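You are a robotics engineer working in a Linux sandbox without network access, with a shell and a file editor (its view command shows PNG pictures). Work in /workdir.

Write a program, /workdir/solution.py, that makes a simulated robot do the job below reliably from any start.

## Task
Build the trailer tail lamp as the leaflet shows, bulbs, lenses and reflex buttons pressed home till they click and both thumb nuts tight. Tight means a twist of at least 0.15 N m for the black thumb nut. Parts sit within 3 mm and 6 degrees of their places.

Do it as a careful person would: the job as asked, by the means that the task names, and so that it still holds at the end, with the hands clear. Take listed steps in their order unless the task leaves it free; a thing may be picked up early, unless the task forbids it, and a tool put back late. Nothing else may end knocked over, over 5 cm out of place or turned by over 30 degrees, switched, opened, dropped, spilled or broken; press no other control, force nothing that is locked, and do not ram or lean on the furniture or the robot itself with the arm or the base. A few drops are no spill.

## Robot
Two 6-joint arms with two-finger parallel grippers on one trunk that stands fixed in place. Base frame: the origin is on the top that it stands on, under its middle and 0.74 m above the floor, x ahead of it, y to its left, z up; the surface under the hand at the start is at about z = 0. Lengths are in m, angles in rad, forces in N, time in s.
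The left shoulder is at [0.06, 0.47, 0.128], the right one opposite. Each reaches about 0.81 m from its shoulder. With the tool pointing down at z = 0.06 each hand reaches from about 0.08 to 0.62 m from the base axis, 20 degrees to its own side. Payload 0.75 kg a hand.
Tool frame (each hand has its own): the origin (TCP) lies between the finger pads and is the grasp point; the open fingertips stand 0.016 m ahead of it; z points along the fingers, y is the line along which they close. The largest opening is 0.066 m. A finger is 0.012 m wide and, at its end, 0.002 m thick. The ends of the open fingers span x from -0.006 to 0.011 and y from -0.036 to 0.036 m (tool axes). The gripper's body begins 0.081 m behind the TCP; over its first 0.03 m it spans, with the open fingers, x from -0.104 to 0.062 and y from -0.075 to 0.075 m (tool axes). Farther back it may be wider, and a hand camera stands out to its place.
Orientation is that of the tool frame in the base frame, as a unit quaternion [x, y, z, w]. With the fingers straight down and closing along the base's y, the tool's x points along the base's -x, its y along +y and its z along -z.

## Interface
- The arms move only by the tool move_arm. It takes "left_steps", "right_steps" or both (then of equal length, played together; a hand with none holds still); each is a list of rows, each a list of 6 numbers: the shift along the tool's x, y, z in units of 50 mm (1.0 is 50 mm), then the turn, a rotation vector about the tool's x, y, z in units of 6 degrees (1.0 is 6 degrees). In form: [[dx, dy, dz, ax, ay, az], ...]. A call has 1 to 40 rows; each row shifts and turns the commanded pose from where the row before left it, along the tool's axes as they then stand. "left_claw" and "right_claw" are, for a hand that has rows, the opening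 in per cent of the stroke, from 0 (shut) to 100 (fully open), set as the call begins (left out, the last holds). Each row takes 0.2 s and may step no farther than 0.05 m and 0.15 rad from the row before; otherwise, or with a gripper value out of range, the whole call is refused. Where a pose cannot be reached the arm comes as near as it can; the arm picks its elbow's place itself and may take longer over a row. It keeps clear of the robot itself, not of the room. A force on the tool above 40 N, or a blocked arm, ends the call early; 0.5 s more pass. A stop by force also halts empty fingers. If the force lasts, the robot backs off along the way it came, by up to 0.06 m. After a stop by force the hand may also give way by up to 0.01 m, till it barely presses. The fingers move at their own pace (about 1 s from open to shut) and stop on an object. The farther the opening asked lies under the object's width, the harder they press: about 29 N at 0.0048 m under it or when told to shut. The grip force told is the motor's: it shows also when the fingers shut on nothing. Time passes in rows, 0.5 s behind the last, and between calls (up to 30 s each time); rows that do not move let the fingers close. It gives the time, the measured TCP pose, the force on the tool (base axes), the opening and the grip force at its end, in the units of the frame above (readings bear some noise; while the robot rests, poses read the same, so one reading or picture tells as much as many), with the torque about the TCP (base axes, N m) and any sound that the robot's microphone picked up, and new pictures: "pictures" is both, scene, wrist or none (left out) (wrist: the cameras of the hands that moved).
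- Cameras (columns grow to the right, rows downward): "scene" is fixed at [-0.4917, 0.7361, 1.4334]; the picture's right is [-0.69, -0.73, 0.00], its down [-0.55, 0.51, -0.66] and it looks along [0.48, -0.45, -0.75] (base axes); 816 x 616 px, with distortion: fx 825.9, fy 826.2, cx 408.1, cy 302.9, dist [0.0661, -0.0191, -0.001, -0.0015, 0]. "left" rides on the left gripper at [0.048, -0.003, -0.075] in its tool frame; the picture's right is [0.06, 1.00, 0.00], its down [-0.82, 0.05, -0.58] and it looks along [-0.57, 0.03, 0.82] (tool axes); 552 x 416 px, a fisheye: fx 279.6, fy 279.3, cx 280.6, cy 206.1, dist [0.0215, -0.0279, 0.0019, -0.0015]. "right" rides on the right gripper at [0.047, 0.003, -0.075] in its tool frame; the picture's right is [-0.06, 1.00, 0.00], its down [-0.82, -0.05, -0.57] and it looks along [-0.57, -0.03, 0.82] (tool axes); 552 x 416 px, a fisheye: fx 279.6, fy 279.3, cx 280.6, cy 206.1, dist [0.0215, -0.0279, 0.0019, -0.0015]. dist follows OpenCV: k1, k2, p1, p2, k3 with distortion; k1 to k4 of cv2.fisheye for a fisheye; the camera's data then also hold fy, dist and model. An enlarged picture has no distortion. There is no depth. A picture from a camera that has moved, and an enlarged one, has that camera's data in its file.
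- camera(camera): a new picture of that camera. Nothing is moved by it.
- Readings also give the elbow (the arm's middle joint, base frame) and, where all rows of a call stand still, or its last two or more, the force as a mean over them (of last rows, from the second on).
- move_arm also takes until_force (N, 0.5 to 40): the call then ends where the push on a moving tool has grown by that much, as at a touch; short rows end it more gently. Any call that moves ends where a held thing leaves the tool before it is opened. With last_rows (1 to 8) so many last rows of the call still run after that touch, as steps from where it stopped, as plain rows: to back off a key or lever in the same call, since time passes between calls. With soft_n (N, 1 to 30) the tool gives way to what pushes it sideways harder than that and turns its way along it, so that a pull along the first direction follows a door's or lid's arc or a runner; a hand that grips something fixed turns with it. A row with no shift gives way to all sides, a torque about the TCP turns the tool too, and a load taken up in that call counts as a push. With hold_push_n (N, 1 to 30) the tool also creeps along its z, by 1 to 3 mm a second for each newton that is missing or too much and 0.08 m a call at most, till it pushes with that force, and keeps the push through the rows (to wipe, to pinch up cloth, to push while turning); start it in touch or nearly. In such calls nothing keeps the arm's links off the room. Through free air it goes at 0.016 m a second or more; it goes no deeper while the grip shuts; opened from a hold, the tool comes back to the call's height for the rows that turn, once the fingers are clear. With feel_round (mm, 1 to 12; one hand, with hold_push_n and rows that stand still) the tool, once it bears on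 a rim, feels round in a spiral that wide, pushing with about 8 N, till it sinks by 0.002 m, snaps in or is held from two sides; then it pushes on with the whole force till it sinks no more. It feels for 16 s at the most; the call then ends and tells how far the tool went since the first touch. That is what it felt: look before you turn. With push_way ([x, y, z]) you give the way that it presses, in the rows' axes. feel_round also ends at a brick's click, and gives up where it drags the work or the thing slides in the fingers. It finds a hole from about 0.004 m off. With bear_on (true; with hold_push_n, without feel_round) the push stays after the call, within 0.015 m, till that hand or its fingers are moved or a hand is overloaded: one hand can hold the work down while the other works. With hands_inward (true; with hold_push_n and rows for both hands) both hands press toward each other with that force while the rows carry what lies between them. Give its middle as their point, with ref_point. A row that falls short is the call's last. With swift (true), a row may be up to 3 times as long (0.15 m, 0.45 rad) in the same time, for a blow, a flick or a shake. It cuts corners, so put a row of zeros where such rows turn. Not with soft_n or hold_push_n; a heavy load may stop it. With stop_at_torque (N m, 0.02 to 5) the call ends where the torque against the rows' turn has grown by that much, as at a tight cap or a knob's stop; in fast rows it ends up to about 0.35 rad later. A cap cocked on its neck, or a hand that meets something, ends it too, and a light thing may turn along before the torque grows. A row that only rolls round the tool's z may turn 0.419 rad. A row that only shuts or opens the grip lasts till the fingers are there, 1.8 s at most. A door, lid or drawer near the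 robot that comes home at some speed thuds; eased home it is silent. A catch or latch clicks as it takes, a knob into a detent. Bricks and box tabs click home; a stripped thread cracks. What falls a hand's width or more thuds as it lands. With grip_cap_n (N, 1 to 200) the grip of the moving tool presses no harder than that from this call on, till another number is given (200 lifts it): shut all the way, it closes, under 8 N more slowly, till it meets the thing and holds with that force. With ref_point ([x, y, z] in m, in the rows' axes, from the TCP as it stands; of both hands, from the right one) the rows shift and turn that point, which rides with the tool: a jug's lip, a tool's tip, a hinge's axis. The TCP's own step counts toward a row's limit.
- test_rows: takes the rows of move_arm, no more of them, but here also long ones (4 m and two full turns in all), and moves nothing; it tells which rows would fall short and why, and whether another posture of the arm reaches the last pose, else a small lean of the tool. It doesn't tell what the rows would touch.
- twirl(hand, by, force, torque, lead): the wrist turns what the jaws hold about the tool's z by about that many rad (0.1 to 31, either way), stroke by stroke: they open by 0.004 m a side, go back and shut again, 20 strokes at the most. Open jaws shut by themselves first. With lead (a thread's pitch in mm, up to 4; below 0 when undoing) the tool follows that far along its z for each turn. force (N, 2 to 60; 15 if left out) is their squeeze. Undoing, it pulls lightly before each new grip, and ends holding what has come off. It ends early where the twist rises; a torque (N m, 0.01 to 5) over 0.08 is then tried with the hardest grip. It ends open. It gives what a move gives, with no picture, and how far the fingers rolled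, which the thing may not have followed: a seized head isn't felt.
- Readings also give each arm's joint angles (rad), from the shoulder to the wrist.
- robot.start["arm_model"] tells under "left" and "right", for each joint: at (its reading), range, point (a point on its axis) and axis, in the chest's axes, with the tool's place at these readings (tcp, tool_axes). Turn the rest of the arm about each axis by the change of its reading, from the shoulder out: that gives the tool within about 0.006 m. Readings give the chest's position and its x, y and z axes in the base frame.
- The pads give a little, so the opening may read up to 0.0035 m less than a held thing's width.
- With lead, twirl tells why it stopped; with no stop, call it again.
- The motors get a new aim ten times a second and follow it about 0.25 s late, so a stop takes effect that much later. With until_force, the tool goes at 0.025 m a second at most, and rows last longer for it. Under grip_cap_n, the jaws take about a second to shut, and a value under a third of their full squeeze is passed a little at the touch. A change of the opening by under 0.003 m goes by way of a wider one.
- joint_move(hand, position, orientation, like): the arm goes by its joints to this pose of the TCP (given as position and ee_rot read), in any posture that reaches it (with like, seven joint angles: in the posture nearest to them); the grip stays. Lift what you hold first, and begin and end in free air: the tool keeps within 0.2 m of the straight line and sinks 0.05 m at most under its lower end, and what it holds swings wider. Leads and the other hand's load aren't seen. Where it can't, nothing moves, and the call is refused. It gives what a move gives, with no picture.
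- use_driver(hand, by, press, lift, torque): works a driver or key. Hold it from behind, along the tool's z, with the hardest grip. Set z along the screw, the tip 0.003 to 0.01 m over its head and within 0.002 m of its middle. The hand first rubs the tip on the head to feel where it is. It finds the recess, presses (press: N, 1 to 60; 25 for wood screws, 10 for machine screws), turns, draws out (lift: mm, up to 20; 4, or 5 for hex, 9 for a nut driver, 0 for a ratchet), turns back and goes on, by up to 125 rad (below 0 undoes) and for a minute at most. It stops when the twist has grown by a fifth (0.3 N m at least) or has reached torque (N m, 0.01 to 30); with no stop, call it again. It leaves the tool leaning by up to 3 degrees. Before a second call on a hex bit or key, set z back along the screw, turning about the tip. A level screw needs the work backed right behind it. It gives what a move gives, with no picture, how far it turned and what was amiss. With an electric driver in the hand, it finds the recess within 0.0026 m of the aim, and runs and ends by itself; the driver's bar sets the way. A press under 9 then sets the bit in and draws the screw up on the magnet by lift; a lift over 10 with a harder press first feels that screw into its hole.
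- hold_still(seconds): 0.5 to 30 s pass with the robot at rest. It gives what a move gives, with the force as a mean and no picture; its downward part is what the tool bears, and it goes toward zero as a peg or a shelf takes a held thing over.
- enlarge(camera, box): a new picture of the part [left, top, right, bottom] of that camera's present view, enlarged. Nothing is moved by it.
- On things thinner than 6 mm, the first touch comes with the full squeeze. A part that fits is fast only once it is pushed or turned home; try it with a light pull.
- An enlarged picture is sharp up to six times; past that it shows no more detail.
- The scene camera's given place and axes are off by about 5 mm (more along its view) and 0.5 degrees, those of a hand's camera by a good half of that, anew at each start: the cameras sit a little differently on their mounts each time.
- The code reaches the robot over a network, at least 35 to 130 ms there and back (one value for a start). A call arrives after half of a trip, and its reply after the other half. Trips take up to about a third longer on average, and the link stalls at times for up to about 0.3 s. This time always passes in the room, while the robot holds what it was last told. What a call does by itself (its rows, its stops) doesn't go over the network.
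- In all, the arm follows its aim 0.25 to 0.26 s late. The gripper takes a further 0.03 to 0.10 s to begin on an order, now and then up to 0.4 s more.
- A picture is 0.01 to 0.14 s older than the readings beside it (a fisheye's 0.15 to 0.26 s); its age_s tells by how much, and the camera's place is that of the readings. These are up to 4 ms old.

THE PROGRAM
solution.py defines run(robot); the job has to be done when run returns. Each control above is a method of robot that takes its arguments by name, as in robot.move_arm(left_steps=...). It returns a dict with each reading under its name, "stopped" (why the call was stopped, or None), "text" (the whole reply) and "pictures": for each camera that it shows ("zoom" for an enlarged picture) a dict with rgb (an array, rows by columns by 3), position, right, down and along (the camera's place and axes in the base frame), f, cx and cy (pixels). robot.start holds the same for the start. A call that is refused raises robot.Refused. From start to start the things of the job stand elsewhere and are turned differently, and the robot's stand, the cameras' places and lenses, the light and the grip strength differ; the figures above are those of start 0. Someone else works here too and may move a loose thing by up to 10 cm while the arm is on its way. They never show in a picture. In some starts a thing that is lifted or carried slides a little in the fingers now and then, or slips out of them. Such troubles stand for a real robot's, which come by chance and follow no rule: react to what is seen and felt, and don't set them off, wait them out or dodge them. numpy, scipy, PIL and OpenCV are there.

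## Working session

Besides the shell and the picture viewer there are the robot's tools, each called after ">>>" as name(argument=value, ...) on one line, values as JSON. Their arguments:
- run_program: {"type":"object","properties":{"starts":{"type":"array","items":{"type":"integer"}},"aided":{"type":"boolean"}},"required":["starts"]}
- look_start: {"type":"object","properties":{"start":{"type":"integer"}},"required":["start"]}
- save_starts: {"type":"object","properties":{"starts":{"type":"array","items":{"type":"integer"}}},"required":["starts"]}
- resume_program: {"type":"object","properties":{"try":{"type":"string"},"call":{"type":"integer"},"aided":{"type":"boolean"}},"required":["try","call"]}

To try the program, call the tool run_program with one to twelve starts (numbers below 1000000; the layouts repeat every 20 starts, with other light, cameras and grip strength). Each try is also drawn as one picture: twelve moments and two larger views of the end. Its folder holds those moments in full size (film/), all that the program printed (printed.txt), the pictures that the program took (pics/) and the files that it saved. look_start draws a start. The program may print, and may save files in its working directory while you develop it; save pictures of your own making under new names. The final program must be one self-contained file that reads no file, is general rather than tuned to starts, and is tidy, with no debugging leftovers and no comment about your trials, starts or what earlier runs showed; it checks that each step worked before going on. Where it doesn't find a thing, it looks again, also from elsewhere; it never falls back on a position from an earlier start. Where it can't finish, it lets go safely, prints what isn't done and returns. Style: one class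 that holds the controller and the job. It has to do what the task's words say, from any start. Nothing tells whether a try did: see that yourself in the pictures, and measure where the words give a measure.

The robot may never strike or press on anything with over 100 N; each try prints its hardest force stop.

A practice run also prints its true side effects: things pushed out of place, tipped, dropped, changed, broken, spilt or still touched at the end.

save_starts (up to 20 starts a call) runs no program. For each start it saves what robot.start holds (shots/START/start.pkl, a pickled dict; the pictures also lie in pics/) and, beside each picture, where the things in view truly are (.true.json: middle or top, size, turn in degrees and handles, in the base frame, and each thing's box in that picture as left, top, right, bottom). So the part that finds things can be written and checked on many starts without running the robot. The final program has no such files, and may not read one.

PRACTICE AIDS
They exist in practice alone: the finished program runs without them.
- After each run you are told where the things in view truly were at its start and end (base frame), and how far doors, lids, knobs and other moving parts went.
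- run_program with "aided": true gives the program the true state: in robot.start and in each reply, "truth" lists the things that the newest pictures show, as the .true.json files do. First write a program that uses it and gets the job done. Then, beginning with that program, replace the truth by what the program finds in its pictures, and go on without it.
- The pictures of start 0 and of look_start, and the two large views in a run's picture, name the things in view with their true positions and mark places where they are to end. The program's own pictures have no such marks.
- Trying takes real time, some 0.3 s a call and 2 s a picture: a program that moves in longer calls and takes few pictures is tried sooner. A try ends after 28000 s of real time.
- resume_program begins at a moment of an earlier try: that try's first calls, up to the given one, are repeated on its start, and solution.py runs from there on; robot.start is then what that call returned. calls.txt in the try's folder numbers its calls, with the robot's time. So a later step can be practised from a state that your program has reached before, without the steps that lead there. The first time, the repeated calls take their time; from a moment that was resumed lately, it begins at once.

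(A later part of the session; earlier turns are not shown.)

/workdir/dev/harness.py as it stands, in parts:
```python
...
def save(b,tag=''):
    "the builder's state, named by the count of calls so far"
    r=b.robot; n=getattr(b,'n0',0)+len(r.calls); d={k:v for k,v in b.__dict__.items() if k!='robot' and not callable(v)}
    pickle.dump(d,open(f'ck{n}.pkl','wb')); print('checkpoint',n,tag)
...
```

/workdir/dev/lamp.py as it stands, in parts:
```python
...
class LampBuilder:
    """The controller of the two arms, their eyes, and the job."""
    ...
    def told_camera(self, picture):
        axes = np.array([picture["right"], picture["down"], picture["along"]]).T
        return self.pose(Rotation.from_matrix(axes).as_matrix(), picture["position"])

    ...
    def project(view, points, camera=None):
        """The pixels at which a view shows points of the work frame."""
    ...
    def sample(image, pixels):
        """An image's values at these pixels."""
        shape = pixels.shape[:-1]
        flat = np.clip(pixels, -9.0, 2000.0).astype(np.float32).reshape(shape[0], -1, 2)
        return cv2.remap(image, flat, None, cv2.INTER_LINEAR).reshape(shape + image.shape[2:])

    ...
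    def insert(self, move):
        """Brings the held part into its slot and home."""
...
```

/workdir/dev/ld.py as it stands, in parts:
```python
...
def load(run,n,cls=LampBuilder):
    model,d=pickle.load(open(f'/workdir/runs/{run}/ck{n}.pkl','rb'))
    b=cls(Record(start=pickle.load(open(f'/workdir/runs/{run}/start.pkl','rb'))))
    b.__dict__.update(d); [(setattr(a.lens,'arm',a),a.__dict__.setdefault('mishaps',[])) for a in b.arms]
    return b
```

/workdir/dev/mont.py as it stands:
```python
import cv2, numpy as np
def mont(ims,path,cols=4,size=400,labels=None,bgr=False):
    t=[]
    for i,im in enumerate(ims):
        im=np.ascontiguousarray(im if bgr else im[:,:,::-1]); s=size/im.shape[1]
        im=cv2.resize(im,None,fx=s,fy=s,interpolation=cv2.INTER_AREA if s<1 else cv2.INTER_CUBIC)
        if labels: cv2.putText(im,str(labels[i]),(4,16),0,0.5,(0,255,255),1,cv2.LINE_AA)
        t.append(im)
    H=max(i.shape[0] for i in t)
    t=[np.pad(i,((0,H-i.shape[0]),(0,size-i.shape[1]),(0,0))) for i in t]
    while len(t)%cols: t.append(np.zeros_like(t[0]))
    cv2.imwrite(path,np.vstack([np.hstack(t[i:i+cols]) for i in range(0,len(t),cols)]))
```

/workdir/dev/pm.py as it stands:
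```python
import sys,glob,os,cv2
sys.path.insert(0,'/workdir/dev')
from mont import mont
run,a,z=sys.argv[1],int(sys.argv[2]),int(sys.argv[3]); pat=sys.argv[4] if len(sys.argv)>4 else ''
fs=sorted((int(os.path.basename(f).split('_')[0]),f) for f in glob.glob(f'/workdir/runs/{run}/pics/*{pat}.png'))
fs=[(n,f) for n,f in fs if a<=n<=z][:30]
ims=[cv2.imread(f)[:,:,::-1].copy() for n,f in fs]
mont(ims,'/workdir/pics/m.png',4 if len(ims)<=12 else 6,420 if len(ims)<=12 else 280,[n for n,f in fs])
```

```bash
cd /workdir; cat src/50_parts.py
```

```text
    # ------------------------------------------------------------------ the round parts

    @staticmethod
    def circle(radius, height, count):
        angles = (np.arange(count) + 0.5) * 2 * np.pi / count
        return np.c_[radius * np.cos(angles), radius * np.sin(angles), np.full(count, height)]

    def make_shape(self, kind):
        """A round part's section with its faces, and a cloud of points on its surface."""
        section = np.array([corner[:2] for corner in SECTIONS[kind]]) / 1000.0
        faces = np.roll(section, -1, axis=0) - section
        solid = np.zeros((600, 300), np.uint8)
        cv2.fillPoly(solid, [np.round(section * 1e4).astype(np.int32) + (0, 50)], 1)
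        rings = [corner + share * face for corner, face in zip(section, faces)
                 for share in np.arange(0.0, 1.0, 0.006 / max(face[1], 0.006))]
        return Record(
            section=section, faces=faces, normals=self.unit(faces[:, ::-1] * (1, -1)), outlines={},
            paints=[corner[2] for corner in SECTIONS[kind]], solid=cv2.erode(solid, np.ones((5, 5))),
            middle=UP * section[:, 1].max() / 2, points=np.vstack([self.circle(*ring, 20) for ring in rings]))

    def trace(self, shape, eye):
        """The outline and the painted faces of a shape that show from an eye in its xz plane."""
        def shown(points):
            way = points[:, None] + np.arange(0.001, 0.05, 0.001)[:, None] * self.unit(eye - points)[:, None]
            rows = np.clip(way[..., 2] * 1e4 + 50, 0, 599).astype(int)
            columns = np.clip(np.hypot(way[..., 0], way[..., 1]) * 1e4, 0, 299).astype(int)
            return ~shape.solid[rows, columns].any(axis=1)

        def facing(face, ring):
            out = self.unit(ring * (1, 1, 0)) * shape.normals[face, 0] + UP * shape.normals[face, 1]
            return (out * self.unit(eye - ring)).sum(axis=1)

        lines, spots, paints = [], [], []
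        for k, (corner, face) in enumerate(zip(shape.section, shape.faces)):
            if corner[0] > 0:
                ring = self.circle(*corner, 2 * int(6 + 800 * corner[0]))
                before, after = facing(k - 1, ring) > 0, facing(k, ring) > 0
                drawn = (before ^ after) | (before & (shape.paints[k] != shape.paints[k - 1]))
                lines.append(np.hstack([ring, self.unit(np.cross(UP, ring))])[drawn])
            if face[1] > 0.002:
                slope = shape.normals[k, 1] / shape.normals[k, 0]
                cosine = (corner[0] - slope * (eye[2] - corner[1])) / eye[0]
                for sine in np.sqrt(max(1 - cosine ** 2, 0.0)) * np.array([1, -1]) * (abs(cosine) < 0.97):
                    if sine:
                        ends = np.array([corner, corner + face]) @ [[cosine, sine, 0], [0, 0, 1]]
                        points = np.linspace(*ends, int(face[1] / 0.0025) + 3)[1:-1]
                        lines.append(np.hstack(np.broadcast_arrays(points, self.unit(ends[1] - ends[0]))))
            for share in (0.35, 0.65):
                radius, height = corner + share * face
                ring = self.circle(radius, height, int(3e5 * radius * np.linalg.norm(face)) + 1)
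                spots.append(ring[facing(k, ring) > 0.35])
                paints += [shape.paints[k]] * len(spots[-1])
        lines, spots = np.vstack(lines), np.vstack(spots)
        lines, clear = lines[shown(lines[:, :3])], shown(spots)
        return Record(points=lines[:, :3], tangents=lines[:, 3:], spots=spots[clear], paints=np.array(paints)[clear])

    def outline_of(self, kind, pose, eye):
        """What shows of a thing from a place, in the work frame."""
        shape = self.shapes[kind]
        if kind not in SECTIONS:
            points, tangents, contrasts = shape.outline((eye - pose[:3, 3]) @ pose[:3, :3])
            return Record(points=self.apply(pose, points), tangents=tangents @ pose[:3, :3].T, contrasts=contrasts)
        x, y, z = (eye - pose[:3, 3]) @ pose[:3, :3] - shape.middle
        key = min(max(round(np.arctan2(np.hypot(x, y), z) / 0.035), 1), 89), round(np.log(x * x + y * y + z * z) * 2)
        if key not in shape.outlines:
            way = np.array([np.sin(0.035 * key[0]), 0.0, np.cos(0.035 * key[0])])
            shape.outlines[key] = self.trace(shape, shape.middle + np.exp(key[1] / 4) * way)
        traced, rotation = shape.outlines[key], (pose[:3, :3] @ self.turn(np.arctan2(y, x) * UP)).T
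        return Record(points=traced.points @ rotation + pose[:3, 3], tangents=traced.tangents @ rotation,
                      spots=traced.spots @ rotation + pose[:3, 3], paints=traced.paints, contrasts=None)

    def middle_of(self, thing):
        return self.apply(thing.pose, self.shapes[thing.kind].middle)

    def twin(self, thing, shift, spin=(0.0, 0.0, 0.0)):
        """A copy of a thing, shifted, and turned about its middle."""
        rotation = self.turn(spin) @ thing.pose[:3, :3]
        place = self.middle_of(thing) + shift - rotation @ self.shapes[thing.kind].middle
        return Record(**{**vars(thing), "pose": self.pose(rotation, place)})

    @staticmethod
    def tints(colours):
        """How far each colour is red, orange, white and black, from 0 to 1."""
        red, green, blue = np.moveaxis(colours + 6.0, -1, 0)

        def over(value, low, high):
            return np.clip((value - low) / (high - low), 0.0, 1.0)
        spread = np.maximum(np.abs(red - blue), np.abs(red - green)) / green
        redness = over(red / green, 1.35, 1.7)
        yellowness = over((green - blue) / (np.abs(red - blue) + 1.0), 0.15, 0.3)
        return {"red": redness * (1 - yellowness),
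                "orange": over(red / blue, 2.0, 2.6) * over(red / green, 1.2, 1.35) * yellowness,
                "white": over(green, 105, 135) * over(spread, 0.26, 0.16) * over(green / red, 1.17, 1.1),
                "black": over(green, 85, 65) * over(spread, 0.33, 0.2) * over(green / red, 1.3, 1.2)}

    @staticmethod
    def prior(shifts, turns, axes=np.eye(3)):
        """The inverse covariance of a pose that is unsure by so much along and about these axes."""
        both = np.kron(np.eye(2), axes)
        return both @ np.diag(np.r_[shifts, turns] ** -2.0) @ both.T

    def fit(self, thing, views, widths, prior):
        """Moves a part till its outline lies on the edges in these views, and scores it.

        The widths (m) say how far to look in each round. The prior is the inverse covariance of the
        shift of its middle and of its turn. Each view may slip a little against the others.
        """
        count, first = 6 + 2 * len(views), None
        stiffness, moved = np.eye(count) / (0.0005 if len(views) > 1 else 1e-6) ** 2, np.zeros(count)
        stiffness[:6, :6] = prior
        for width in widths:
            middle, rows = self.middle_of(thing), []
            for number, view in enumerate(views):
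                eye, slip = view.camera[:3, 3], moved[6 + 2 * number:8 + 2 * number]
                sideways = np.linalg.svd((middle - eye)[None])[2][1:] if first is None else first[number].sideways
                scale = view.focus[0] / np.linalg.norm(middle - eye)
                outline = self.outline_of(thing.kind, self.shifted(thing.pose, slip @ sideways), eye)
                reach = max(width * scale, 2.0)
                profiles = self.profiles(view, outline.points, outline.tangents, reach)
                valid = self.sample(view.free, profiles.lines) > 0.99
                response = self.response(profiles, outline.contrasts)
                slopes = np.zeros((len(valid), count))
                slopes[:, :6] = self.pixel_slopes(view, outline.points, profiles, middle)
                slopes[:, 6 + 2 * number:8 + 2 * number] = slopes[:, :3] @ sideways.T
                rows.append(Record(peaks=self.peaks(profiles, response, valid), slopes=slopes, reach=reach,
                                   seen=valid[:, valid.shape[1] // 2], sideways=sideways, outline=outline,
                                   across=profiles.across))
            first, step = first or rows, np.zeros(count)
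            for narrowing in (0.6, 0.4, 0.3):
                normal, pull = stiffness.copy(), -stiffness @ moved
                for row in rows:
                    edges, row.beliefs = self.match(*row.peaks, row.slopes @ step, narrowing * row.reach)
                    weights = row.beliefs * row.seen / (1.5 * narrowing * row.reach) ** 2
                    normal += row.slopes.T @ (weights[:, None] * row.slopes)
                    pull += row.slopes.T @ (weights * edges)
                step = np.linalg.solve(normal, pull)
            moved += step
            thing.pose = self.twin(thing, step[:3], step[3:6]).pose
        thing.edges = np.mean([self.edge_share(row, step) for row in rows])
        thing.paint = self.paint_share(thing, views, [row.outline for row in rows]) if thing.kind in SECTIONS else 1.0
        thing.score = thing.edges * min(1.0, 0.3 + thing.paint)
        return thing

    @staticmethod
    def edge_share(row, step):
        """The share of an outline that lies on edges, counting every direction of it alike."""
        offsets, strengths = row.peaks
        close = np.exp(-0.5 * ((offsets - (row.slopes @ step)[:, None]) / (0.4 * row.reach)) ** 2)
        found = (close * strengths ** 2 / (strengths ** 2 + 5.0 ** 2)).max(axis=1)
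        angles = np.arctan2(*row.across.T)
        weights = row.seen * np.cos(angles - np.arange(8)[:, None] * np.pi / 8) ** 12
        shares = (weights @ found + 0.5 * found @ row.seen / max(row.seen.sum(), 1)) / (weights.sum(axis=1) + 0.5)
        return np.sort(shares)[:5].mean() * min(1.0, row.seen.sum() / min(0.4 * len(found), 60))

    def paint_share(self, thing, views, outlines):
        """The share of a part's faces that has the right colour; a mirror has none of its own."""
        shares = []
        for view, outline in zip(views, outlines):
            pixels = self.project(view, outline.spots)[:, None]
            tints = self.tints(self.sample(view.image, pixels)[:, 0])
            free = self.sample(view.free, pixels)[:, 0] > 0.99
            if thing.kind == "bowl":
                shares += list(1 - sum(tints.values())[free & (outline.paints != "rim")] / 2)
                continue
            for paint, colour in (("tint", thing.colour), ("black", "black")):
                shares += list(tints[colour][free & (outline.paints == paint)])
        return np.mean(shares) if shares else 0.0

    def edge_fields(self, view, point):
        """The edges round a point, by their direction, in a square picture of a pixel for each mm."""
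        way = point - view.camera[:3, 3]
        axes = np.linalg.svd(way[None])[2][1:]
        steps = (np.arange(240) - 119.0) * 0.0005
        pixels = self.project(view, point + steps[:, None, None] * axes[0] + steps[:, None] * axes[1])
        scale = view.focus[0] / np.linalg.norm(way) / 2000
        image = cv2.GaussianBlur(view.image, (0, 0), 0.4 * scale) if scale > 1.5 else view.image
        tones = 25 * np.sqrt(self.sample(image, pixels) + 16)
        free = cv2.erode((self.sample(view.free, pixels) > 0.99).astype(np.float32), np.ones((5, 5)))
        down, right = (cv2.Sobel(tones, -1, k, 1 - k) / 8 for k in (0, 1))
        twice = ((down + 1j * right) ** 2).sum(axis=2) / min(scale, 1.0)
        strength = np.abs(twice) / (np.abs(twice) + 14.0) * free
        fields = np.stack([strength * (0.5 + 0.5 * np.cos(np.angle(twice) - k * np.pi / 4)) ** 2
                           for k in range(8)], axis=2).astype(np.float32)
        fields = cv2.GaussianBlur(cv2.dilate(fields, np.ones((3, 3))), (0, 0), 1.5)[1::2, 1::2]
        fields += 0.3 * (1 - free[1::2, 1::2, None])
        return Record(fields=fields, axes=axes * 1000, eye=view.camera[:3, 3], way=way)

    def guesses(self, kind, point, patches, spread, levels, count):
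        """The poses of a part near a point whose outlines meet the most edges, the upright one first."""
        shape, steps = self.shapes[kind], np.arange(-spread, spread + 0.001, 0.002)
        shifts = np.array(list(itertools.product(steps, steps, levels)))
        offsets = [np.round(shifts @ patch.axes.T).astype(int) @ (960, 8) for patch in patches]
        found = []
        for tilt in np.radians(np.arange(0, 181, 15)):
            for bearing in np.linspace(0, 2 * np.pi, int(24 * np.sin(tilt)) + 1, endpoint=False):
                rotation = self.turn(tilt * np.array([np.cos(bearing), np.sin(bearing), 0.0]))
                middle = np.r_[point[:2], -((shape.points - shape.middle) @ rotation[2]).min()]
                pose, scores = self.pose(rotation, middle - rotation @ shape.middle), 0.0
                for patch, offset in zip(patches, offsets):
                    outline = self.outline_of(kind, self.shifted(pose, np.mean(levels) * UP), patch.eye)
                    rays = outline.points - patch.eye
                    flat = (rays * (patch.way @ patch.way / (rays @ patch.way))[:, None]
                            - np.mean(levels) * UP) @ patch.axes.T
                    across = (outline.tangents @ patch.axes.T) @ (1j, -1)
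                    cells = (np.round(flat).astype(int) + 59) @ (960, 8)
                    cells += np.round(np.angle(across) * 8 / np.pi).astype(int) % 8
                    scores = scores + patch.fields.take(cells[:, None] + offset, mode="clip").mean(axis=0)
                found.append((scores.max() + 9 * (tilt == 0), self.shifted(pose, shifts[scores.argmax()])))
        return [pose for _, pose in sorted(found, key=lambda guess: -guess[0])[:count]]

    def identify(self, point, views, sorts, spread, count):
        """The best fit near a point among parts of these sorts, each a (kind, colour)."""
        ground = self.height(self.relief([]), point + np.vstack([self.circle(r, 0.0, 12) for r in (0.008, 0.022)]))
        levels = np.arange(ground.min(), min(ground.max(), 0.05) + 0.001, 0.0045)
        levels = levels if len(levels) else np.zeros(1)
        point = np.r_[point[:2], levels.mean() + 0.014]
        patches = [self.edge_fields(view, point) for view in views]
        prior, fits = self.prior((0.008, 0.008, 0.003), [0.25] * 3), []
        for kind, colour in sorts:
            for pose in self.guesses(kind, point, patches, spread, levels, count):
                thing = Record(kind=kind, colour=colour, pose=pose, slot=None)
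                fits.append(self.fit(thing, views, WIDTHS, prior))
        return max(fits, key=lambda thing: thing.score)
```

```bash
cd /workdir/dev; python3 pm.py 040_start90 0 104 t; grep -n "gain\|mat_colours" ../src/*.py; ls ../shots | wc -l; ls -d ../runs/*/ | wc -l; df -h /workdir | tail -1
```

```text
../src/10_head.py:7:The arms first calibrate themselves against the housing and survey the table. Then, step by step,
../src/10_head.py:8:a part is measured from close by, taken up, measured again in the fingers and put home, if need be
../src/10_head.py:9:by way of a place on the table. A part that is lost is searched for, and its step is done again.
../src/10_head.py:85:# By how much that round is shifted each time that it is made again in search of a part.
../src/20_math.py:16:        self.mat_colours = [COLOURS["mat"]]
../src/20_math.py:71:            sightings=[], mishaps=[], held=None, grip=None, way_back=None, gain=1.0, parked=False, synced=False)
../src/20_math.py:173:        for again in (False, True, True):
../src/20_math.py:181:                weight = 1.0 / (1.0 + again * miss @ miss / 12.0)
../src/40_eyes.py:98:            view.arm.gain = COLOURS["wood"] / usual(pixels[wood])
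../src/40_eyes.py:100:                self.mat_colours.append(view.arm.gain * usual(pixels[mat]))
../src/40_eyes.py:102:            view.arm.gain = np.median(self.mat_colours, axis=0) / usual(pixels[mat])
../src/40_eyes.py:103:        view.image = cv2.GaussianBlur((view.rgb * view.arm.gain).astype(np.float32), (0, 0), 0.7)
../src/40_eyes.py:274:        """Measures the view's camera against housing and board, and recalibrates the arm with it."""
../src/50_parts.py:107:        shift of its middle and of its turn. Each view may slip a little against the others.
../src/70_job.py:35:        """Calibrates each arm against the housing while it surveys the table, and takes stock."""
../src/80_act.py:237:        """Tightens the nuts in turn, and presses a lens home again if one was heard to come loose."""
../src/80_act.py:308:        """Does the job, going over a step again when it fails, and ends with the hands clear."""
20
94
/dev/vda        252G   12G   70G  15% /
```

View /workdir/pics/m.png

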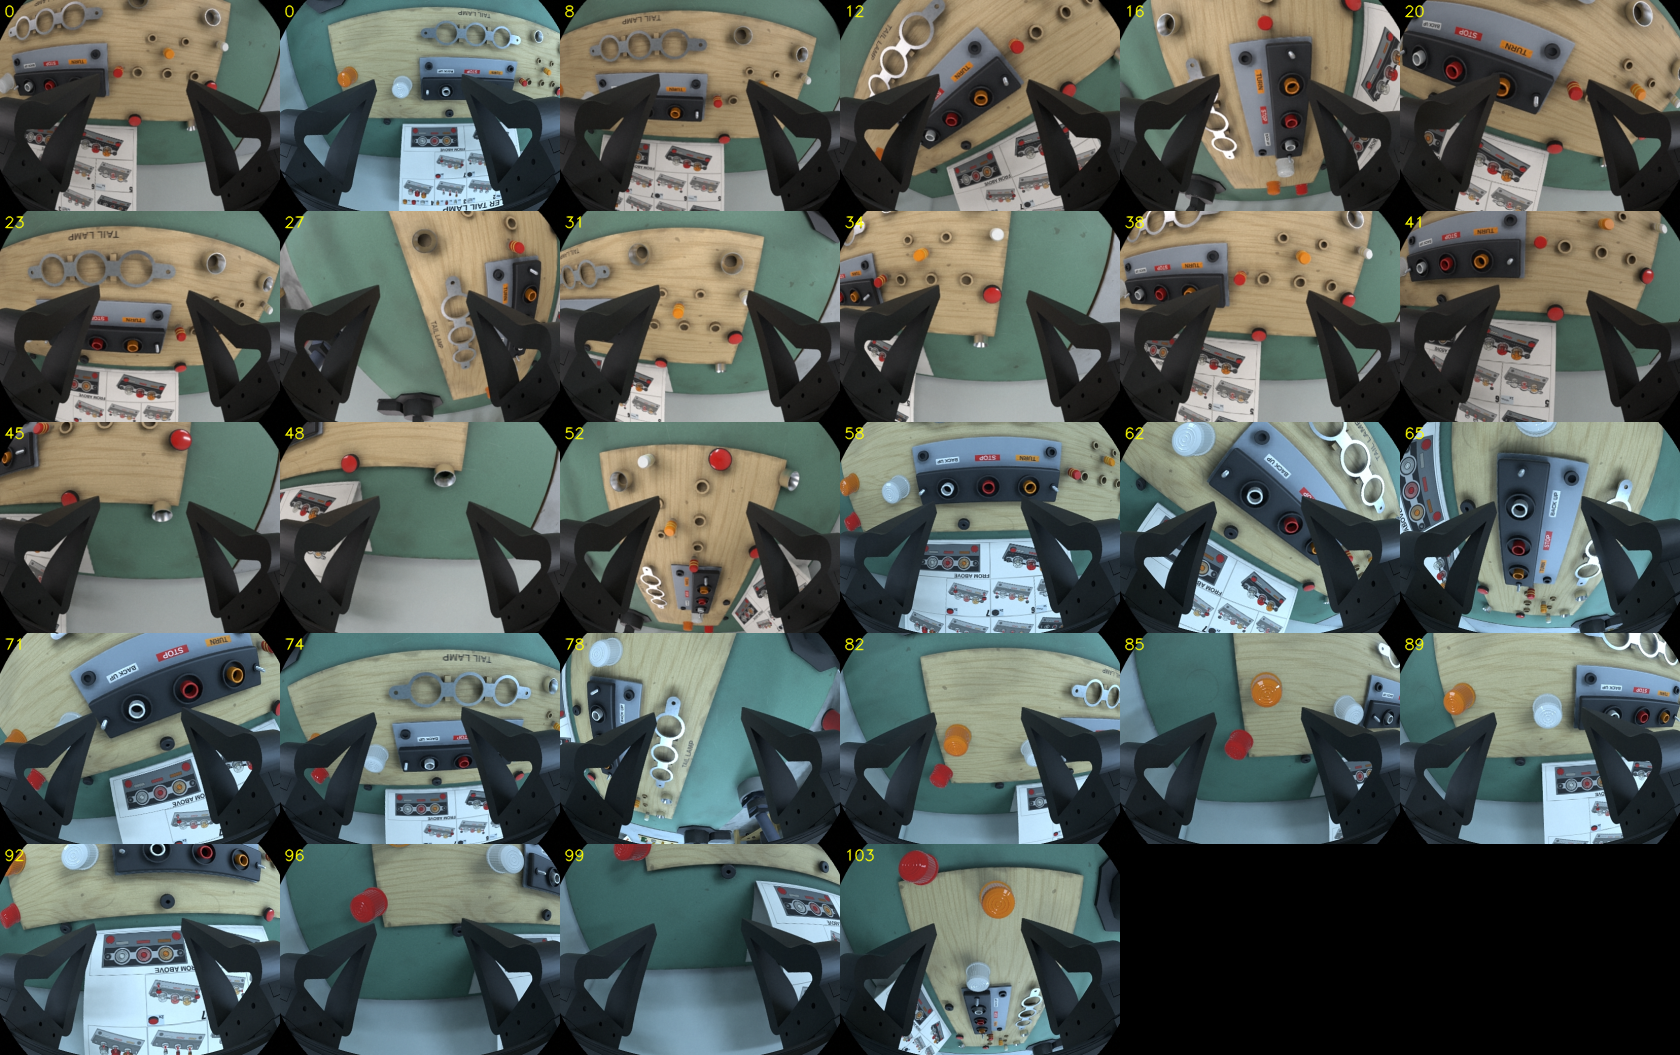

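>>> save_starts(starts=[200,201,202,203,204,205,206,207,208,209,210,211,212,213,214,215,216,217,218,219])

```text
shots/200: start.pkl, pics/000_scene.true.json, pics/000_right.true.json, pics/000_left.true.json
shots/201: start.pkl, pics/000_scene.true.json, pics/000_right.true.json, pics/000_left.true.json
shots/202: start.pkl, pics/000_scene.true.json, pics/000_right.true.json, pics/000_left.true.json
shots/203: start.pkl, pics/000_scene.true.json, pics/000_right.true.json, pics/000_left.true.json
shots/204: start.pkl, pics/000_scene.true.json, pics/000_right.true.json, pics/000_left.true.json
shots/205: start.pkl, pics/000_scene.true.json, pics/000_right.true.json, pics/000_left.true.json
shots/206: start.pkl, pics/000_scene.true.json, pics/000_right.true.json, pics/000_left.true.json
shots/207: start.pkl, pics/000_scene.true.json, pics/000_right.true.json, pics/000_left.true.json
shots/208: start.pkl, pics/000_scene.true.json, pics/000_right.true.json, pics/000_left.true.json
shots/209: start.pkl, pics/000_scene.true.json, pics/000_right.true.json, pics/000_left.true.json
shots/210: start.pkl, pics/000_scene.true.json, pics/000_right.true.json, pics/000_left.true.json
shots/211: start.pkl, pics/000_scene.true.json, pics/000_right.true.json, pics/000_left.true.json
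shots/212: start.pkl, pics/000_scene.true.json, pics/000_right.true.json, pics/000_left.true.json
shots/213: start.pkl, pics/000_scene.true.json, pics/000_right.true.json, pics/000_left.true.json
shots/214: start.pkl, pics/000_scene.true.json, pics/000_right.true.json, pics/000_left.true.json
shots/215: start.pkl, pics/000_scene.true.json, pics/000_right.true.json, pics/000_left.true.json
shots/216: start.pkl, pics/000_scene.true.json, pics/000_right.true.json, pics/000_left.true.json
shots/217: start.pkl, pics/000_scene.true.json, pics/000_right.true.json, pics/000_left.true.json
shots/218: start.pkl, pics/000_scene.true.json, pics/000_right.true.json, pics/000_left.true.json
shots/219: start.pkl, pics/000_scene.true.json, pics/000_right.true.json, pics/000_left.true.json
```

>>> save_starts(starts=[220,221,222,223,224,225,226,227,228,229,230,231,232,233,234,235,236,237,238,239])

```text
shots/220: start.pkl, pics/000_scene.true.json, pics/000_right.true.json, pics/000_left.true.json
shots/221: start.pkl, pics/000_scene.true.json, pics/000_right.true.json, pics/000_left.true.json
shots/222: start.pkl, pics/000_scene.true.json, pics/000_right.true.json, pics/000_left.true.json
shots/223: start.pkl, pics/000_scene.true.json, pics/000_right.true.json, pics/000_left.true.json
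shots/224: start.pkl, pics/000_scene.true.json, pics/000_right.true.json, pics/000_left.true.json
shots/225: start.pkl, pics/000_scene.true.json, pics/000_right.true.json, pics/000_left.true.json
shots/226: start.pkl, pics/000_scene.true.json, pics/000_right.true.json, pics/000_left.true.json
shots/227: start.pkl, pics/000_scene.true.json, pics/000_right.true.json, pics/000_left.true.json
shots/228: start.pkl, pics/000_scene.true.json, pics/000_right.true.json, pics/000_left.true.json
shots/229: start.pkl, pics/000_scene.true.json, pics/000_right.true.json, pics/000_left.true.json
shots/230: start.pkl, pics/000_scene.true.json, pics/000_right.true.json, pics/000_left.true.json
shots/231: start.pkl, pics/000_scene.true.json, pics/000_right.true.json, pics/000_left.true.json
shots/232: start.pkl, pics/000_scene.true.json, pics/000_right.true.json, pics/000_left.true.json
shots/233: start.pkl, pics/000_scene.true.json, pics/000_right.true.json, pics/000_left.true.json
shots/234: start.pkl, pics/000_scene.true.json, pics/000_right.true.json, pics/000_left.true.json
shots/235: start.pkl, pics/000_scene.true.json, pics/000_right.true.json, pics/000_left.true.json
shots/236: start.pkl, pics/000_scene.true.json, pics/000_right.true.json, pics/000_left.true.json
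shots/237: start.pkl, pics/000_scene.true.json, pics/000_right.true.json, pics/000_left.true.json
shots/238: start.pkl, pics/000_scene.true.json, pics/000_right.true.json, pics/000_left.true.json
shots/239: start.pkl, pics/000_scene.true.json, pics/000_right.true.json, pics/000_left.true.json
```

>>> save_starts(starts=[240,241,242,243,244,245,246,247,248,249,250,251,252,253,254,255,256,257,258,259])

```text
shots/240: start.pkl, pics/000_scene.true.json, pics/000_right.true.json, pics/000_left.true.json
shots/241: start.pkl, pics/000_scene.true.json, pics/000_right.true.json, pics/000_left.true.json
shots/242: start.pkl, pics/000_scene.true.json, pics/000_right.true.json, pics/000_left.true.json
shots/243: start.pkl, pics/000_scene.true.json, pics/000_right.true.json, pics/000_left.true.json
shots/244: start.pkl, pics/000_scene.true.json, pics/000_right.true.json, pics/000_left.true.json
shots/245: start.pkl, pics/000_scene.true.json, pics/000_right.true.json, pics/000_left.true.json
shots/246: start.pkl, pics/000_scene.true.json, pics/000_right.true.json, pics/000_left.true.json
shots/247: start.pkl, pics/000_scene.true.json, pics/000_right.true.json, pics/000_left.true.json
shots/248: start.pkl, pics/000_scene.true.json, pics/000_right.true.json, pics/000_left.true.json
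shots/249: start.pkl, pics/000_scene.true.json, pics/000_right.true.json, pics/000_left.true.json
shots/250: start.pkl, pics/000_scene.true.json, pics/000_right.true.json, pics/000_left.true.json
shots/251: start.pkl, pics/000_scene.true.json, pics/000_right.true.json, pics/000_left.true.json
shots/252: start.pkl, pics/000_scene.true.json, pics/000_right.true.json, pics/000_left.true.json
shots/253: start.pkl, pics/000_scene.true.json, pics/000_right.true.json, pics/000_left.true.json
shots/254: start.pkl, pics/000_scene.true.json, pics/000_right.true.json, pics/000_left.true.json
shots/255: start.pkl, pics/000_scene.true.json, pics/000_right.true.json, pics/000_left.true.json
shots/256: start.pkl, pics/000_scene.true.json, pics/000_right.true.json, pics/000_left.true.json
shots/257: start.pkl, pics/000_scene.true.json, pics/000_right.true.json, pics/000_left.true.json
shots/258: start.pkl, pics/000_scene.true.json, pics/000_right.true.json, pics/000_left.true.json
shots/259: start.pkl, pics/000_scene.true.json, pics/000_right.true.json, pics/000_left.true.json
```

>>> save_starts(starts=[260,261,262,263,264,265,266,267,268,269,270,271,272,273,274,275,276,277,278,279])

```text
shots/260: start.pkl, pics/000_scene.true.json, pics/000_right.true.json, pics/000_left.true.json
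shots/261: start.pkl, pics/000_scene.true.json, pics/000_right.true.json, pics/000_left.true.json
shots/262: start.pkl, pics/000_scene.true.json, pics/000_right.true.json, pics/000_left.true.json
shots/263: start.pkl, pics/000_scene.true.json, pics/000_right.true.json, pics/000_left.true.json
shots/264: start.pkl, pics/000_scene.true.json, pics/000_right.true.json, pics/000_left.true.json
shots/265: start.pkl, pics/000_scene.true.json, pics/000_right.true.json, pics/000_left.true.json
shots/266: start.pkl, pics/000_scene.true.json, pics/000_right.true.json, pics/000_left.true.json
shots/267: start.pkl, pics/000_scene.true.json, pics/000_right.true.json, pics/000_left.true.json
shots/268: start.pkl, pics/000_scene.true.json, pics/000_right.true.json, pics/000_left.true.json
shots/269: start.pkl, pics/000_scene.true.json, pics/000_right.true.json, pics/000_left.true.json
shots/270: start.pkl, pics/000_scene.true.json, pics/000_right.true.json, pics/000_left.true.json
shots/271: start.pkl, pics/000_scene.true.json, pics/000_right.true.json, pics/000_left.true.json
shots/272: start.pkl, pics/000_scene.true.json, pics/000_right.true.json, pics/000_left.true.json
shots/273: start.pkl, pics/000_scene.true.json, pics/000_right.true.json, pics/000_left.true.json
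shots/274: start.pkl, pics/000_scene.true.json, pics/000_right.true.json, pics/000_left.true.json
shots/275: start.pkl, pics/000_scene.true.json, pics/000_right.true.json, pics/000_left.true.json
shots/276: start.pkl, pics/000_scene.true.json, pics/000_right.true.json, pics/000_left.true.json
shots/277: start.pkl, pics/000_scene.true.json, pics/000_right.true.json, pics/000_left.true.json
shots/278: start.pkl, pics/000_scene.true.json, pics/000_right.true.json, pics/000_left.true.json
shots/279: start.pkl, pics/000_scene.true.json, pics/000_right.true.json, pics/000_left.true.json
```

>>> save_starts(starts=[280,281,282,283,284,285,286,287,288,289,290,291,292,293,294,295,296,297,298,299])

```text
shots/280: start.pkl, pics/000_scene.true.json, pics/000_right.true.json, pics/000_left.true.json
shots/281: start.pkl, pics/000_scene.true.json, pics/000_right.true.json, pics/000_left.true.json
shots/282: start.pkl, pics/000_scene.true.json, pics/000_right.true.json, pics/000_left.true.json
shots/283: start.pkl, pics/000_scene.true.json, pics/000_right.true.json, pics/000_left.true.json
shots/284: start.pkl, pics/000_scene.true.json, pics/000_right.true.json, pics/000_left.true.json
shots/285: start.pkl, pics/000_scene.true.json, pics/000_right.true.json, pics/000_left.true.json
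shots/286: start.pkl, pics/000_scene.true.json, pics/000_right.true.json, pics/000_left.true.json
shots/287: start.pkl, pics/000_scene.true.json, pics/000_right.true.json, pics/000_left.true.json
shots/288: start.pkl, pics/000_scene.true.json, pics/000_right.true.json, pics/000_left.true.json
shots/289: start.pkl, pics/000_scene.true.json, pics/000_right.true.json, pics/000_left.true.json
shots/290: start.pkl, pics/000_scene.true.json, pics/000_right.true.json, pics/000_left.true.json
shots/291: start.pkl, pics/000_scene.true.json, pics/000_right.true.json, pics/000_left.true.json
shots/292: start.pkl, pics/000_scene.true.json, pics/000_right.true.json, pics/000_left.true.json
shots/293: start.pkl, pics/000_scene.true.json, pics/000_right.true.json, pics/000_left.true.json
shots/294: start.pkl, pics/000_scene.true.json, pics/000_right.true.json, pics/000_left.true.json
shots/295: start.pkl, pics/000_scene.true.json, pics/000_right.true.json, pics/000_left.true.json
shots/296: start.pkl, pics/000_scene.true.json, pics/000_right.true.json, pics/000_left.true.json
shots/297: start.pkl, pics/000_scene.true.json, pics/000_right.true.json, pics/000_left.true.json
shots/298: start.pkl, pics/000_scene.true.json, pics/000_right.true.json, pics/000_left.true.json
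shots/299: start.pkl, pics/000_scene.true.json, pics/000_right.true.json, pics/000_left.true.json
```

```bash
cd /workdir/dev; cat > c1.py <<'E'
import sys,glob,json,cv2,numpy as np,os,pickle
sys.path.insert(0,'/workdir/dev')
from lamp import *
np.set_printoptions(linewidth=200,suppress=True,precision=2)
b=LampBuilder.__new__(LampBuilder)
rows=[]
dirs=[(int(d.split('/')[-1]),d) for d in glob.glob('/workdir/shots/*')]+[(int(d.split('start')[-1]),d) for d in glob.glob('/workdir/runs/040_*')]
for s,d in sorted(dirs):
    T=json.load(open(f'/workdir/shots/{s%20}/pics/000_scene.true.json'))['things']
    H=np.array([t['centre'] for t in T if 'housing' in t['name']][0])*[1,1,0]
    for c in('left','right'):
        p=json.load(open(f'{d}/pics/000_{c}.json')); im=cv2.imread(f'{d}/pics/000_{c}.png')[:,:,::-1].astype(np.float32)
        v=Record(focus=np.array([p['f'],p['fy']]),middle=np.array([p['cx'],p['cy']]),dist=np.array(p['dist']),camera=b.told_camera(p))
        def col(P):
            px=b.project(v,P+H); ok=(px[:,0]>60)&(px[:,0]<490)&(px[:,1]>10)&(px[:,1]<150)
            C=b.sample(im,px[ok][None])[0] if ok.sum()>10 else np.full((1,3),np.nan)
            return np.median(C,0)
        g=np.array([(x,y,0.009) for x in np.arange(-0.16,0.12,0.01) for y in np.arange(-0.37,0.37,0.01) if abs(y)>0.16])
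        m=np.array([(x,y,0.0) for x in np.arange(-0.3,0.1,0.01) for y in np.arange(-0.55,0.55,0.01) if abs(y)>0.43 or x<-0.22])
        w,k=col(g),col(m); rows.append((s,c=='right',*w,*k))
R=np.array(rows); np.save('/tmp/casts.npy',R)
rg,bg=R[:,2]/R[:,3],R[:,4]/R[:,3]
print('wood r/g',np.nanpercentile(rg,[0,1,5,25,50,75,95,99,100]));print('wood b/g',np.nanpercentile(bg,[0,1,5,25,50,75,95,99,100]));print('wood g',np.nanpercentile(R[:,3],[0,1,5,25,50,75,95,99,100]))
print('mat/wood r',np.nanpercentile(R[:,5]/R[:,6]/rg,[0,1,5,25,50,75,95,99,100]));print('mat/wood b',np.nanpercentile(R[:,7]/R[:,6]/bg,[0,1,5,25,50,75,95,99,100]))
for i in np.argsort(rg)[:14]: print(R[i,:2],R[i,2:5],'%.2f %.2f'%(rg[i],bg[i]),R[i,5:])
print()
for i in np.argsort(-rg)[:8]: print(R[i,:2],R[i,2:5],'%.2f %.2f'%(rg[i],bg[i]),R[i,5:])
print()
for i in np.argsort(R[:,3])[:6]: print(R[i,:2],R[i,2:5],'%.2f %.2f'%(rg[i],bg[i]),R[i,5:])
for i in np.argsort(-R[:,3])[:6]: print(R[i,:2],R[i,2:5],'%.2f %.2f'%(rg[i],bg[i]),R[i,5:])
print(len(R),np.isnan(rg).sum())
E
python3 c1.py
```

```text
wood r/g [0.95 1.04 1.07 1.1  1.12 1.14 1.17 1.2  1.24]
wood b/g [0.71 0.72 0.72 0.75 0.77 0.78 0.81 0.82 0.86]
wood g [ 98.43 112.88 120.39 134.46 144.65 158.9  178.94 193.73 211.25]
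mat/wood r [0.62 0.63 0.64 0.66 0.66 0.67 0.68 0.75 0.76]
mat/wood b [0.94 1.09 1.15 1.16 1.17 1.18 1.19 1.2  1.21]
[90.  1.] [156.11 164.46 140.87] 0.95 0.86 [ 65.45 104.02 103.  ]
[252.   0.] [151.22 145.9  118.16] 1.04 0.81 [ 80.91 119.47 114.41]
[14.  0.] [192.   185.03 151.33] 1.04 0.82 [nan nan nan]
[88.  1.] [146.36 140.49 109.38] 1.04 0.78 [nan nan nan]
[293.   0.] [169.06 161.04 131.67] 1.05 0.82 [ 98.2  139.98 135.23]
[8. 0.] [188.72 178.56 142.42] 1.06 0.80 [108.08 154.46 142.97]
[240.   1.] [140.68 133.05 103.11] 1.06 0.77 [nan nan nan]
[266.   0.] [174.24 164.46 133.06] 1.06 0.81 [nan nan nan]
[214.   0.] [156.95 148.08 120.62] 1.06 0.81 [ 88.57 126.61 120.12]
[10.  0.] [204.41 192.62 155.02] 1.06 0.80 [120.88 170.07 159.99]
[269.   1.] [170.12 159.42 125.86] 1.07 0.79 [nan nan nan]
[265.   0.] [180.55 169.17 135.03] 1.07 0.80 [104.41 146.51 135.4 ]
[16.  1.] [144.37 135.24 104.55] 1.07 0.77 [63.93 90.59 81.  ]
[9. 0.] [175.25 164.07 130.74] 1.07 0.80 [104.06 146.5  138.39]

[207.   1.] [166.09 134.05  98.22] 1.24 0.73 [nan nan nan]
[295.   1.] [149.   121.28  85.72] 1.23 0.71 [68.21 86.46 71.03]
[267.   1.] [147.34 121.73  86.07] 1.21 0.71 [nan nan nan]
[275.   1.] [165.69 137.88  97.95] 1.20 0.71 [78.03 97.5  80.31]
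[266.   1.] [151.93 126.48  90.86] 1.20 0.72 [62.43 82.06 69.13]
[2. 0.] [164.36 138.19 102.75] 1.19 0.74 [ 86.07 109.49  95.89]
[262.   1.] [160.74 135.69  98.01] 1.18 0.72 [nan nan nan]
[296.   1.] [160.86 136.26  98.49] 1.18 0.72 [71.6  91.79 76.37]

[263.   1.] [115.94  98.43  70.76] 1.18 0.72 [nan nan nan]
[225.   1.] [124.06 108.5   79.87] 1.14 0.74 [54.76 73.55 62.57]
[284.   1.] [127.17 110.67  80.76] 1.15 0.73 [nan nan nan]
[4. 1.] [124.96 114.17  84.98] 1.09 0.74 [49.54 71.52 62.  ]
[203.   1.] [130.12 115.86  87.22] 1.12 0.75 [nan nan nan]
[268.   1.] [132.21 117.2   84.62] 1.13 0.72 [nan nan nan]
[226.   0.] [231.69 211.25 171.93] 1.10 0.81 [135.14 183.66 173.1 ]
[87.  0.] [212.53 195.94 157.38] 1.08 0.80 [116.62 159.73 148.13]
[204.   0.] [214.71 195.61 154.19] 1.10 0.79 [124.19 170.63 156.41]
[10.  0.] [204.41 192.62 155.02] 1.06 0.80 [120.88 170.07 159.99]
[229.   1.] [220.25 189.6  139.23] 1.16 0.73 [nan nan nan]
[11.  0.] [208.11 189.06 146.1 ] 1.10 0.77 [113.69 154.77 140.99]
264 0
```

```bash
cd /workdir/dev; sed -n 1,80p ../src/20_math.py; cat > c2.py <<'E'
import sys,glob,json,cv2,numpy as np
np.set_printoptions(linewidth=200,suppress=True,precision=2)
R=np.load('/tmp/casts.npy'); out=[]
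dirs={int(d.split('/')[-1]):d for d in glob.glob('/workdir/shots/*')}; dirs.update({int(d.split('start')[-1]):d for d in glob.glob('/workdir/runs/040_*')})
for r in R:
    s,c=int(r[0]),('left','right')[int(r[1])]
    im=cv2.imread(f'{dirs[s]}/pics/000_{c}.png').astype(np.float32); g=im.mean(2)
    hp=im-cv2.GaussianBlur(im,(0,0),1.5); sd=np.sqrt(cv2.blur((hp**2).mean(2),(9,9))); m=cv2.blur(g,(9,9))
    noise=np.percentile(sd[(m>60)&(m<200)],10)
    gr=lambda a:np.hypot(cv2.Sobel(a,-1,1,0),cv2.Sobel(a,-1,0,1))
    a,b=gr(g),gr(cv2.GaussianBlur(g,(0,0),2.0)); k=(b>np.percentile(b,98))
    sharp=np.median(cv2.dilate(a,np.ones((3,3)))[k]/b[k])
    out.append((s,r[1],r[3],r[2]/r[3],noise,noise/r[3]*160,sharp))
O=np.array(out); np.save('/tmp/cams.npy',O)
for j,n in((2,'bright'),(3,'r/g'),(5,'noise'),(6,'sharp')):
    print(n,np.percentile(O[:,j],[0,5,25,50,75,95,100])); i=np.argsort(O[:,j])
    for q in list(i[:6])+list(i[-6:]): print('   ',O[q])
E
python3 c2.py
```

```text
class LampBuilder:
    """The controller of the two arms, their eyes, and the job."""

    def __init__(self, robot):
        self.robot = robot
        self.reply = robot.start
        self.arms = [self.make_arm(name) for name in ("left", "right")]
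        self.shapes = {kind: self.make_shape(kind) for kind in SECTIONS}
        outlines = {"housing": self.housing_outline, "bezel": self.bezel_outline, "leaflet": self.leaflet_outline}
        self.shapes.update({kind: Record(outline=outline, middle=np.zeros(3)) for kind, outline in outlines.items()})
        self.housing = Record(kind="housing", pose=np.eye(4))
        self.leaflet = Record(kind="leaflet", pose=self.pose(place=(LEAFLET[0], 0.0, 0.0054)))
        self.things = []
        self.mat_colours = [COLOURS["mat"]]
        self.clicks = 0  # the clicks heard and not yet put down to a part, less the pops of parts coming loose
        self.whereabouts = {}  # where each sort of part that is lost was last
        self.detours = list(DETOURS)
        self.settled = False

    # ------------------------------------------------------------------ geometry

    @staticmethod
    def pose(rotation=np.eye(3), place=(0.0, 0.0, 0.0)):
        result = np.eye(4)
        result[:3, :3], result[:3, 3] = rotation, place
        return result

    @staticmethod
    def turn(vector):
        return cv2.Rodrigues(np.asarray(vector, float))[0]

    @staticmethod
    def unit(vectors):
        vectors = np.asarray(vectors, float)
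        return vectors / (np.linalg.norm(vectors, axis=-1, keepdims=True) + 1e-12)

    @staticmethod
    def apply(pose, points):
        return np.asarray(points) @ pose[:3, :3].T + pose[:3, 3]

    @staticmethod
    def difference(a, b):
        """The shift and the rotation vector that take pose b to pose a."""
        return np.r_[a[:3, 3] - b[:3, 3], Rotation.from_matrix(a[:3, :3] @ b[:3, :3].T).as_rotvec()]

    def nudged(self, pose, step):
        return self.pose(self.turn(step[3:]) @ pose[:3, :3], pose[:3, 3] + step[:3])

    def shifted(self, pose, shift):
        return self.pose(pose[:3, :3], pose[:3, 3] + shift)

    def downward(self, place, yaw, lean=0.0):
        """A tool pose: the camera looks toward yaw, and the fingers lean that way from upright."""
        rotation = self.turn(yaw * UP) @ self.turn((0.0, np.pi - lean, 0.0))
        return self.pose(rotation, place)

    # ------------------------------------------------------------------ kinematics

    def make_arm(self, name):
        """An arm's model, what is known of its errors, and what it aims at and holds."""
        start = self.robot.start
        model, chest = start["arm_model"][name], np.array(start["chest position"])
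        axes = Rotation.from_matrix(np.array(model["tool_axes"]).T).as_matrix()
        arm = Record(
            name=name, zero=np.array(model["at"])[JOINTS], limits=np.array(model["range"])[JOINTS],
            points=np.array(model["point"])[JOINTS] + chest,
            axes=self.unit(np.array(model["axis"])[JOINTS]),
            home=self.pose(axes, model["tcp"] + chest), base=np.eye(4), error=np.zeros(22), spread=None,
            sightings=[], mishaps=[], held=None, grip=None, way_back=None, gain=1.0, parked=False, synced=False)
        arm.q, arm.aim = arm.zero.copy(), arm.home.copy()
        arm.mount = np.linalg.inv(arm.home) @ self.told_camera(start["pictures"][name])
        return arm

    def chain(self, arm, q):
        """The tool pose in the base frame as the motors tell it, and its Jacobian."""
        link, points, axes = np.eye(4), np.zeros((6, 3)), np.zeros((6, 3))
        for i in range(6):
            points[i], axes[i] = self.apply(link, arm.points[i]), link[:3, :3] @ arm.axes[i]
bright [ 98.43 120.39 134.46 144.65 158.9  178.94 211.25]
    [263.     1.    98.43   1.18   1.56   2.53   2.31]
    [225.     1.   108.5    1.14   1.73   2.55   2.1 ]
    [284.     1.   110.67   1.15   2.05   2.97   3.17]
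    [  4.     1.   114.17   1.09   0.84   1.17   2.58]
    [203.     1.   115.86   1.12   1.02   1.41   2.72]
    [268.     1.   117.2    1.13   0.86   1.18   2.51]
    [ 11.     0.   189.06   1.1    2.27   1.92   2.82]
    [229.     1.   189.6    1.16   2.11   1.78   3.03]
    [ 10.     0.   192.62   1.06   1.6    1.33   2.99]
    [204.     0.   195.61   1.1    2.35   1.92   2.99]
    [ 87.     0.   195.94   1.08   0.75   0.61   2.23]
    [226.     0.   211.25   1.1    1.89   1.43   3.21]
r/g [0.95 1.07 1.1  1.12 1.14 1.17 1.24]
    [ 90.     1.   164.46   0.95   1.21   1.18   3.05]
    [252.     0.   145.9    1.04   0.76   0.84   2.15]
    [ 14.     0.   185.03   1.04   1.47   1.27   2.64]
    [ 88.     1.   140.49   1.04   1.05   1.2    2.03]
    [293.     0.   161.04   1.05   1.78   1.77   2.95]
    [  8.     0.   178.56   1.06   0.96   0.86   2.16]
    [  2.     0.   138.19   1.19   1.02   1.18   2.33]
    [266.     1.   126.48   1.2    2.19   2.77   2.36]
    [275.     1.   137.88   1.2    0.88   1.03   2.66]
    [267.     1.   121.73   1.21   1.43   1.88   2.63]
    [295.     1.   121.28   1.23   2.12   2.8    2.91]
    [207.     1.   134.05   1.24   1.59   1.89   3.14]
noise [0.58 0.77 0.99 1.39 1.89 2.46 2.97]
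    [247.     0.   176.94   1.14   0.64   0.58   2.1 ]
    [ 87.     0.   195.94   1.08   0.75   0.61   2.23]
    [249.     0.   149.36   1.09   0.62   0.66   2.49]
    [ 12.     1.   142.77   1.14   0.61   0.69   2.18]
    [284.     0.   178.29   1.14   0.77   0.69   3.18]
    [239.     0.   171.03   1.09   0.75   0.7    2.77]
    [281.     1.   130.     1.16   2.11   2.6    2.63]
    [286.     1.   123.97   1.17   2.05   2.65   2.38]
    [266.     1.   126.48   1.2    2.19   2.77   2.36]
    [295.     1.   121.28   1.23   2.12   2.8    2.91]
    [ 82.     1.   125.79   1.13   2.24   2.85   2.44]
    [284.     1.   110.67   1.15   2.05   2.97   3.17]
sharp [1.98 2.12 2.39 2.65 2.87 3.14 3.27]
    [ 84.     1.   125.     1.17   0.66   0.85   1.98]
    [ 87.     1.   135.8    1.11   1.36   1.6    2.  ]
    [208.     0.   167.6    1.11   2.04   1.94   2.  ]
    [210.     0.   168.66   1.11   0.9    0.85   2.01]
    [ 88.     1.   140.49   1.04   1.05   1.2    2.03]
    [283.     1.   133.86   1.12   1.53   1.83   2.04]
    [226.     0.   211.25   1.1    1.89   1.43   3.21]
    [216.     0.   158.88   1.17   1.45   1.46   3.22]
    [245.     0.   141.95   1.11   2.09   2.35   3.23]
    [259.     0.   143.63   1.11   0.81   0.9    3.25]
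    [207.     0.   143.66   1.14   1.43   1.6    3.26]
    [ 15.     0.   162.85   1.1    0.78   0.77   3.27]
```

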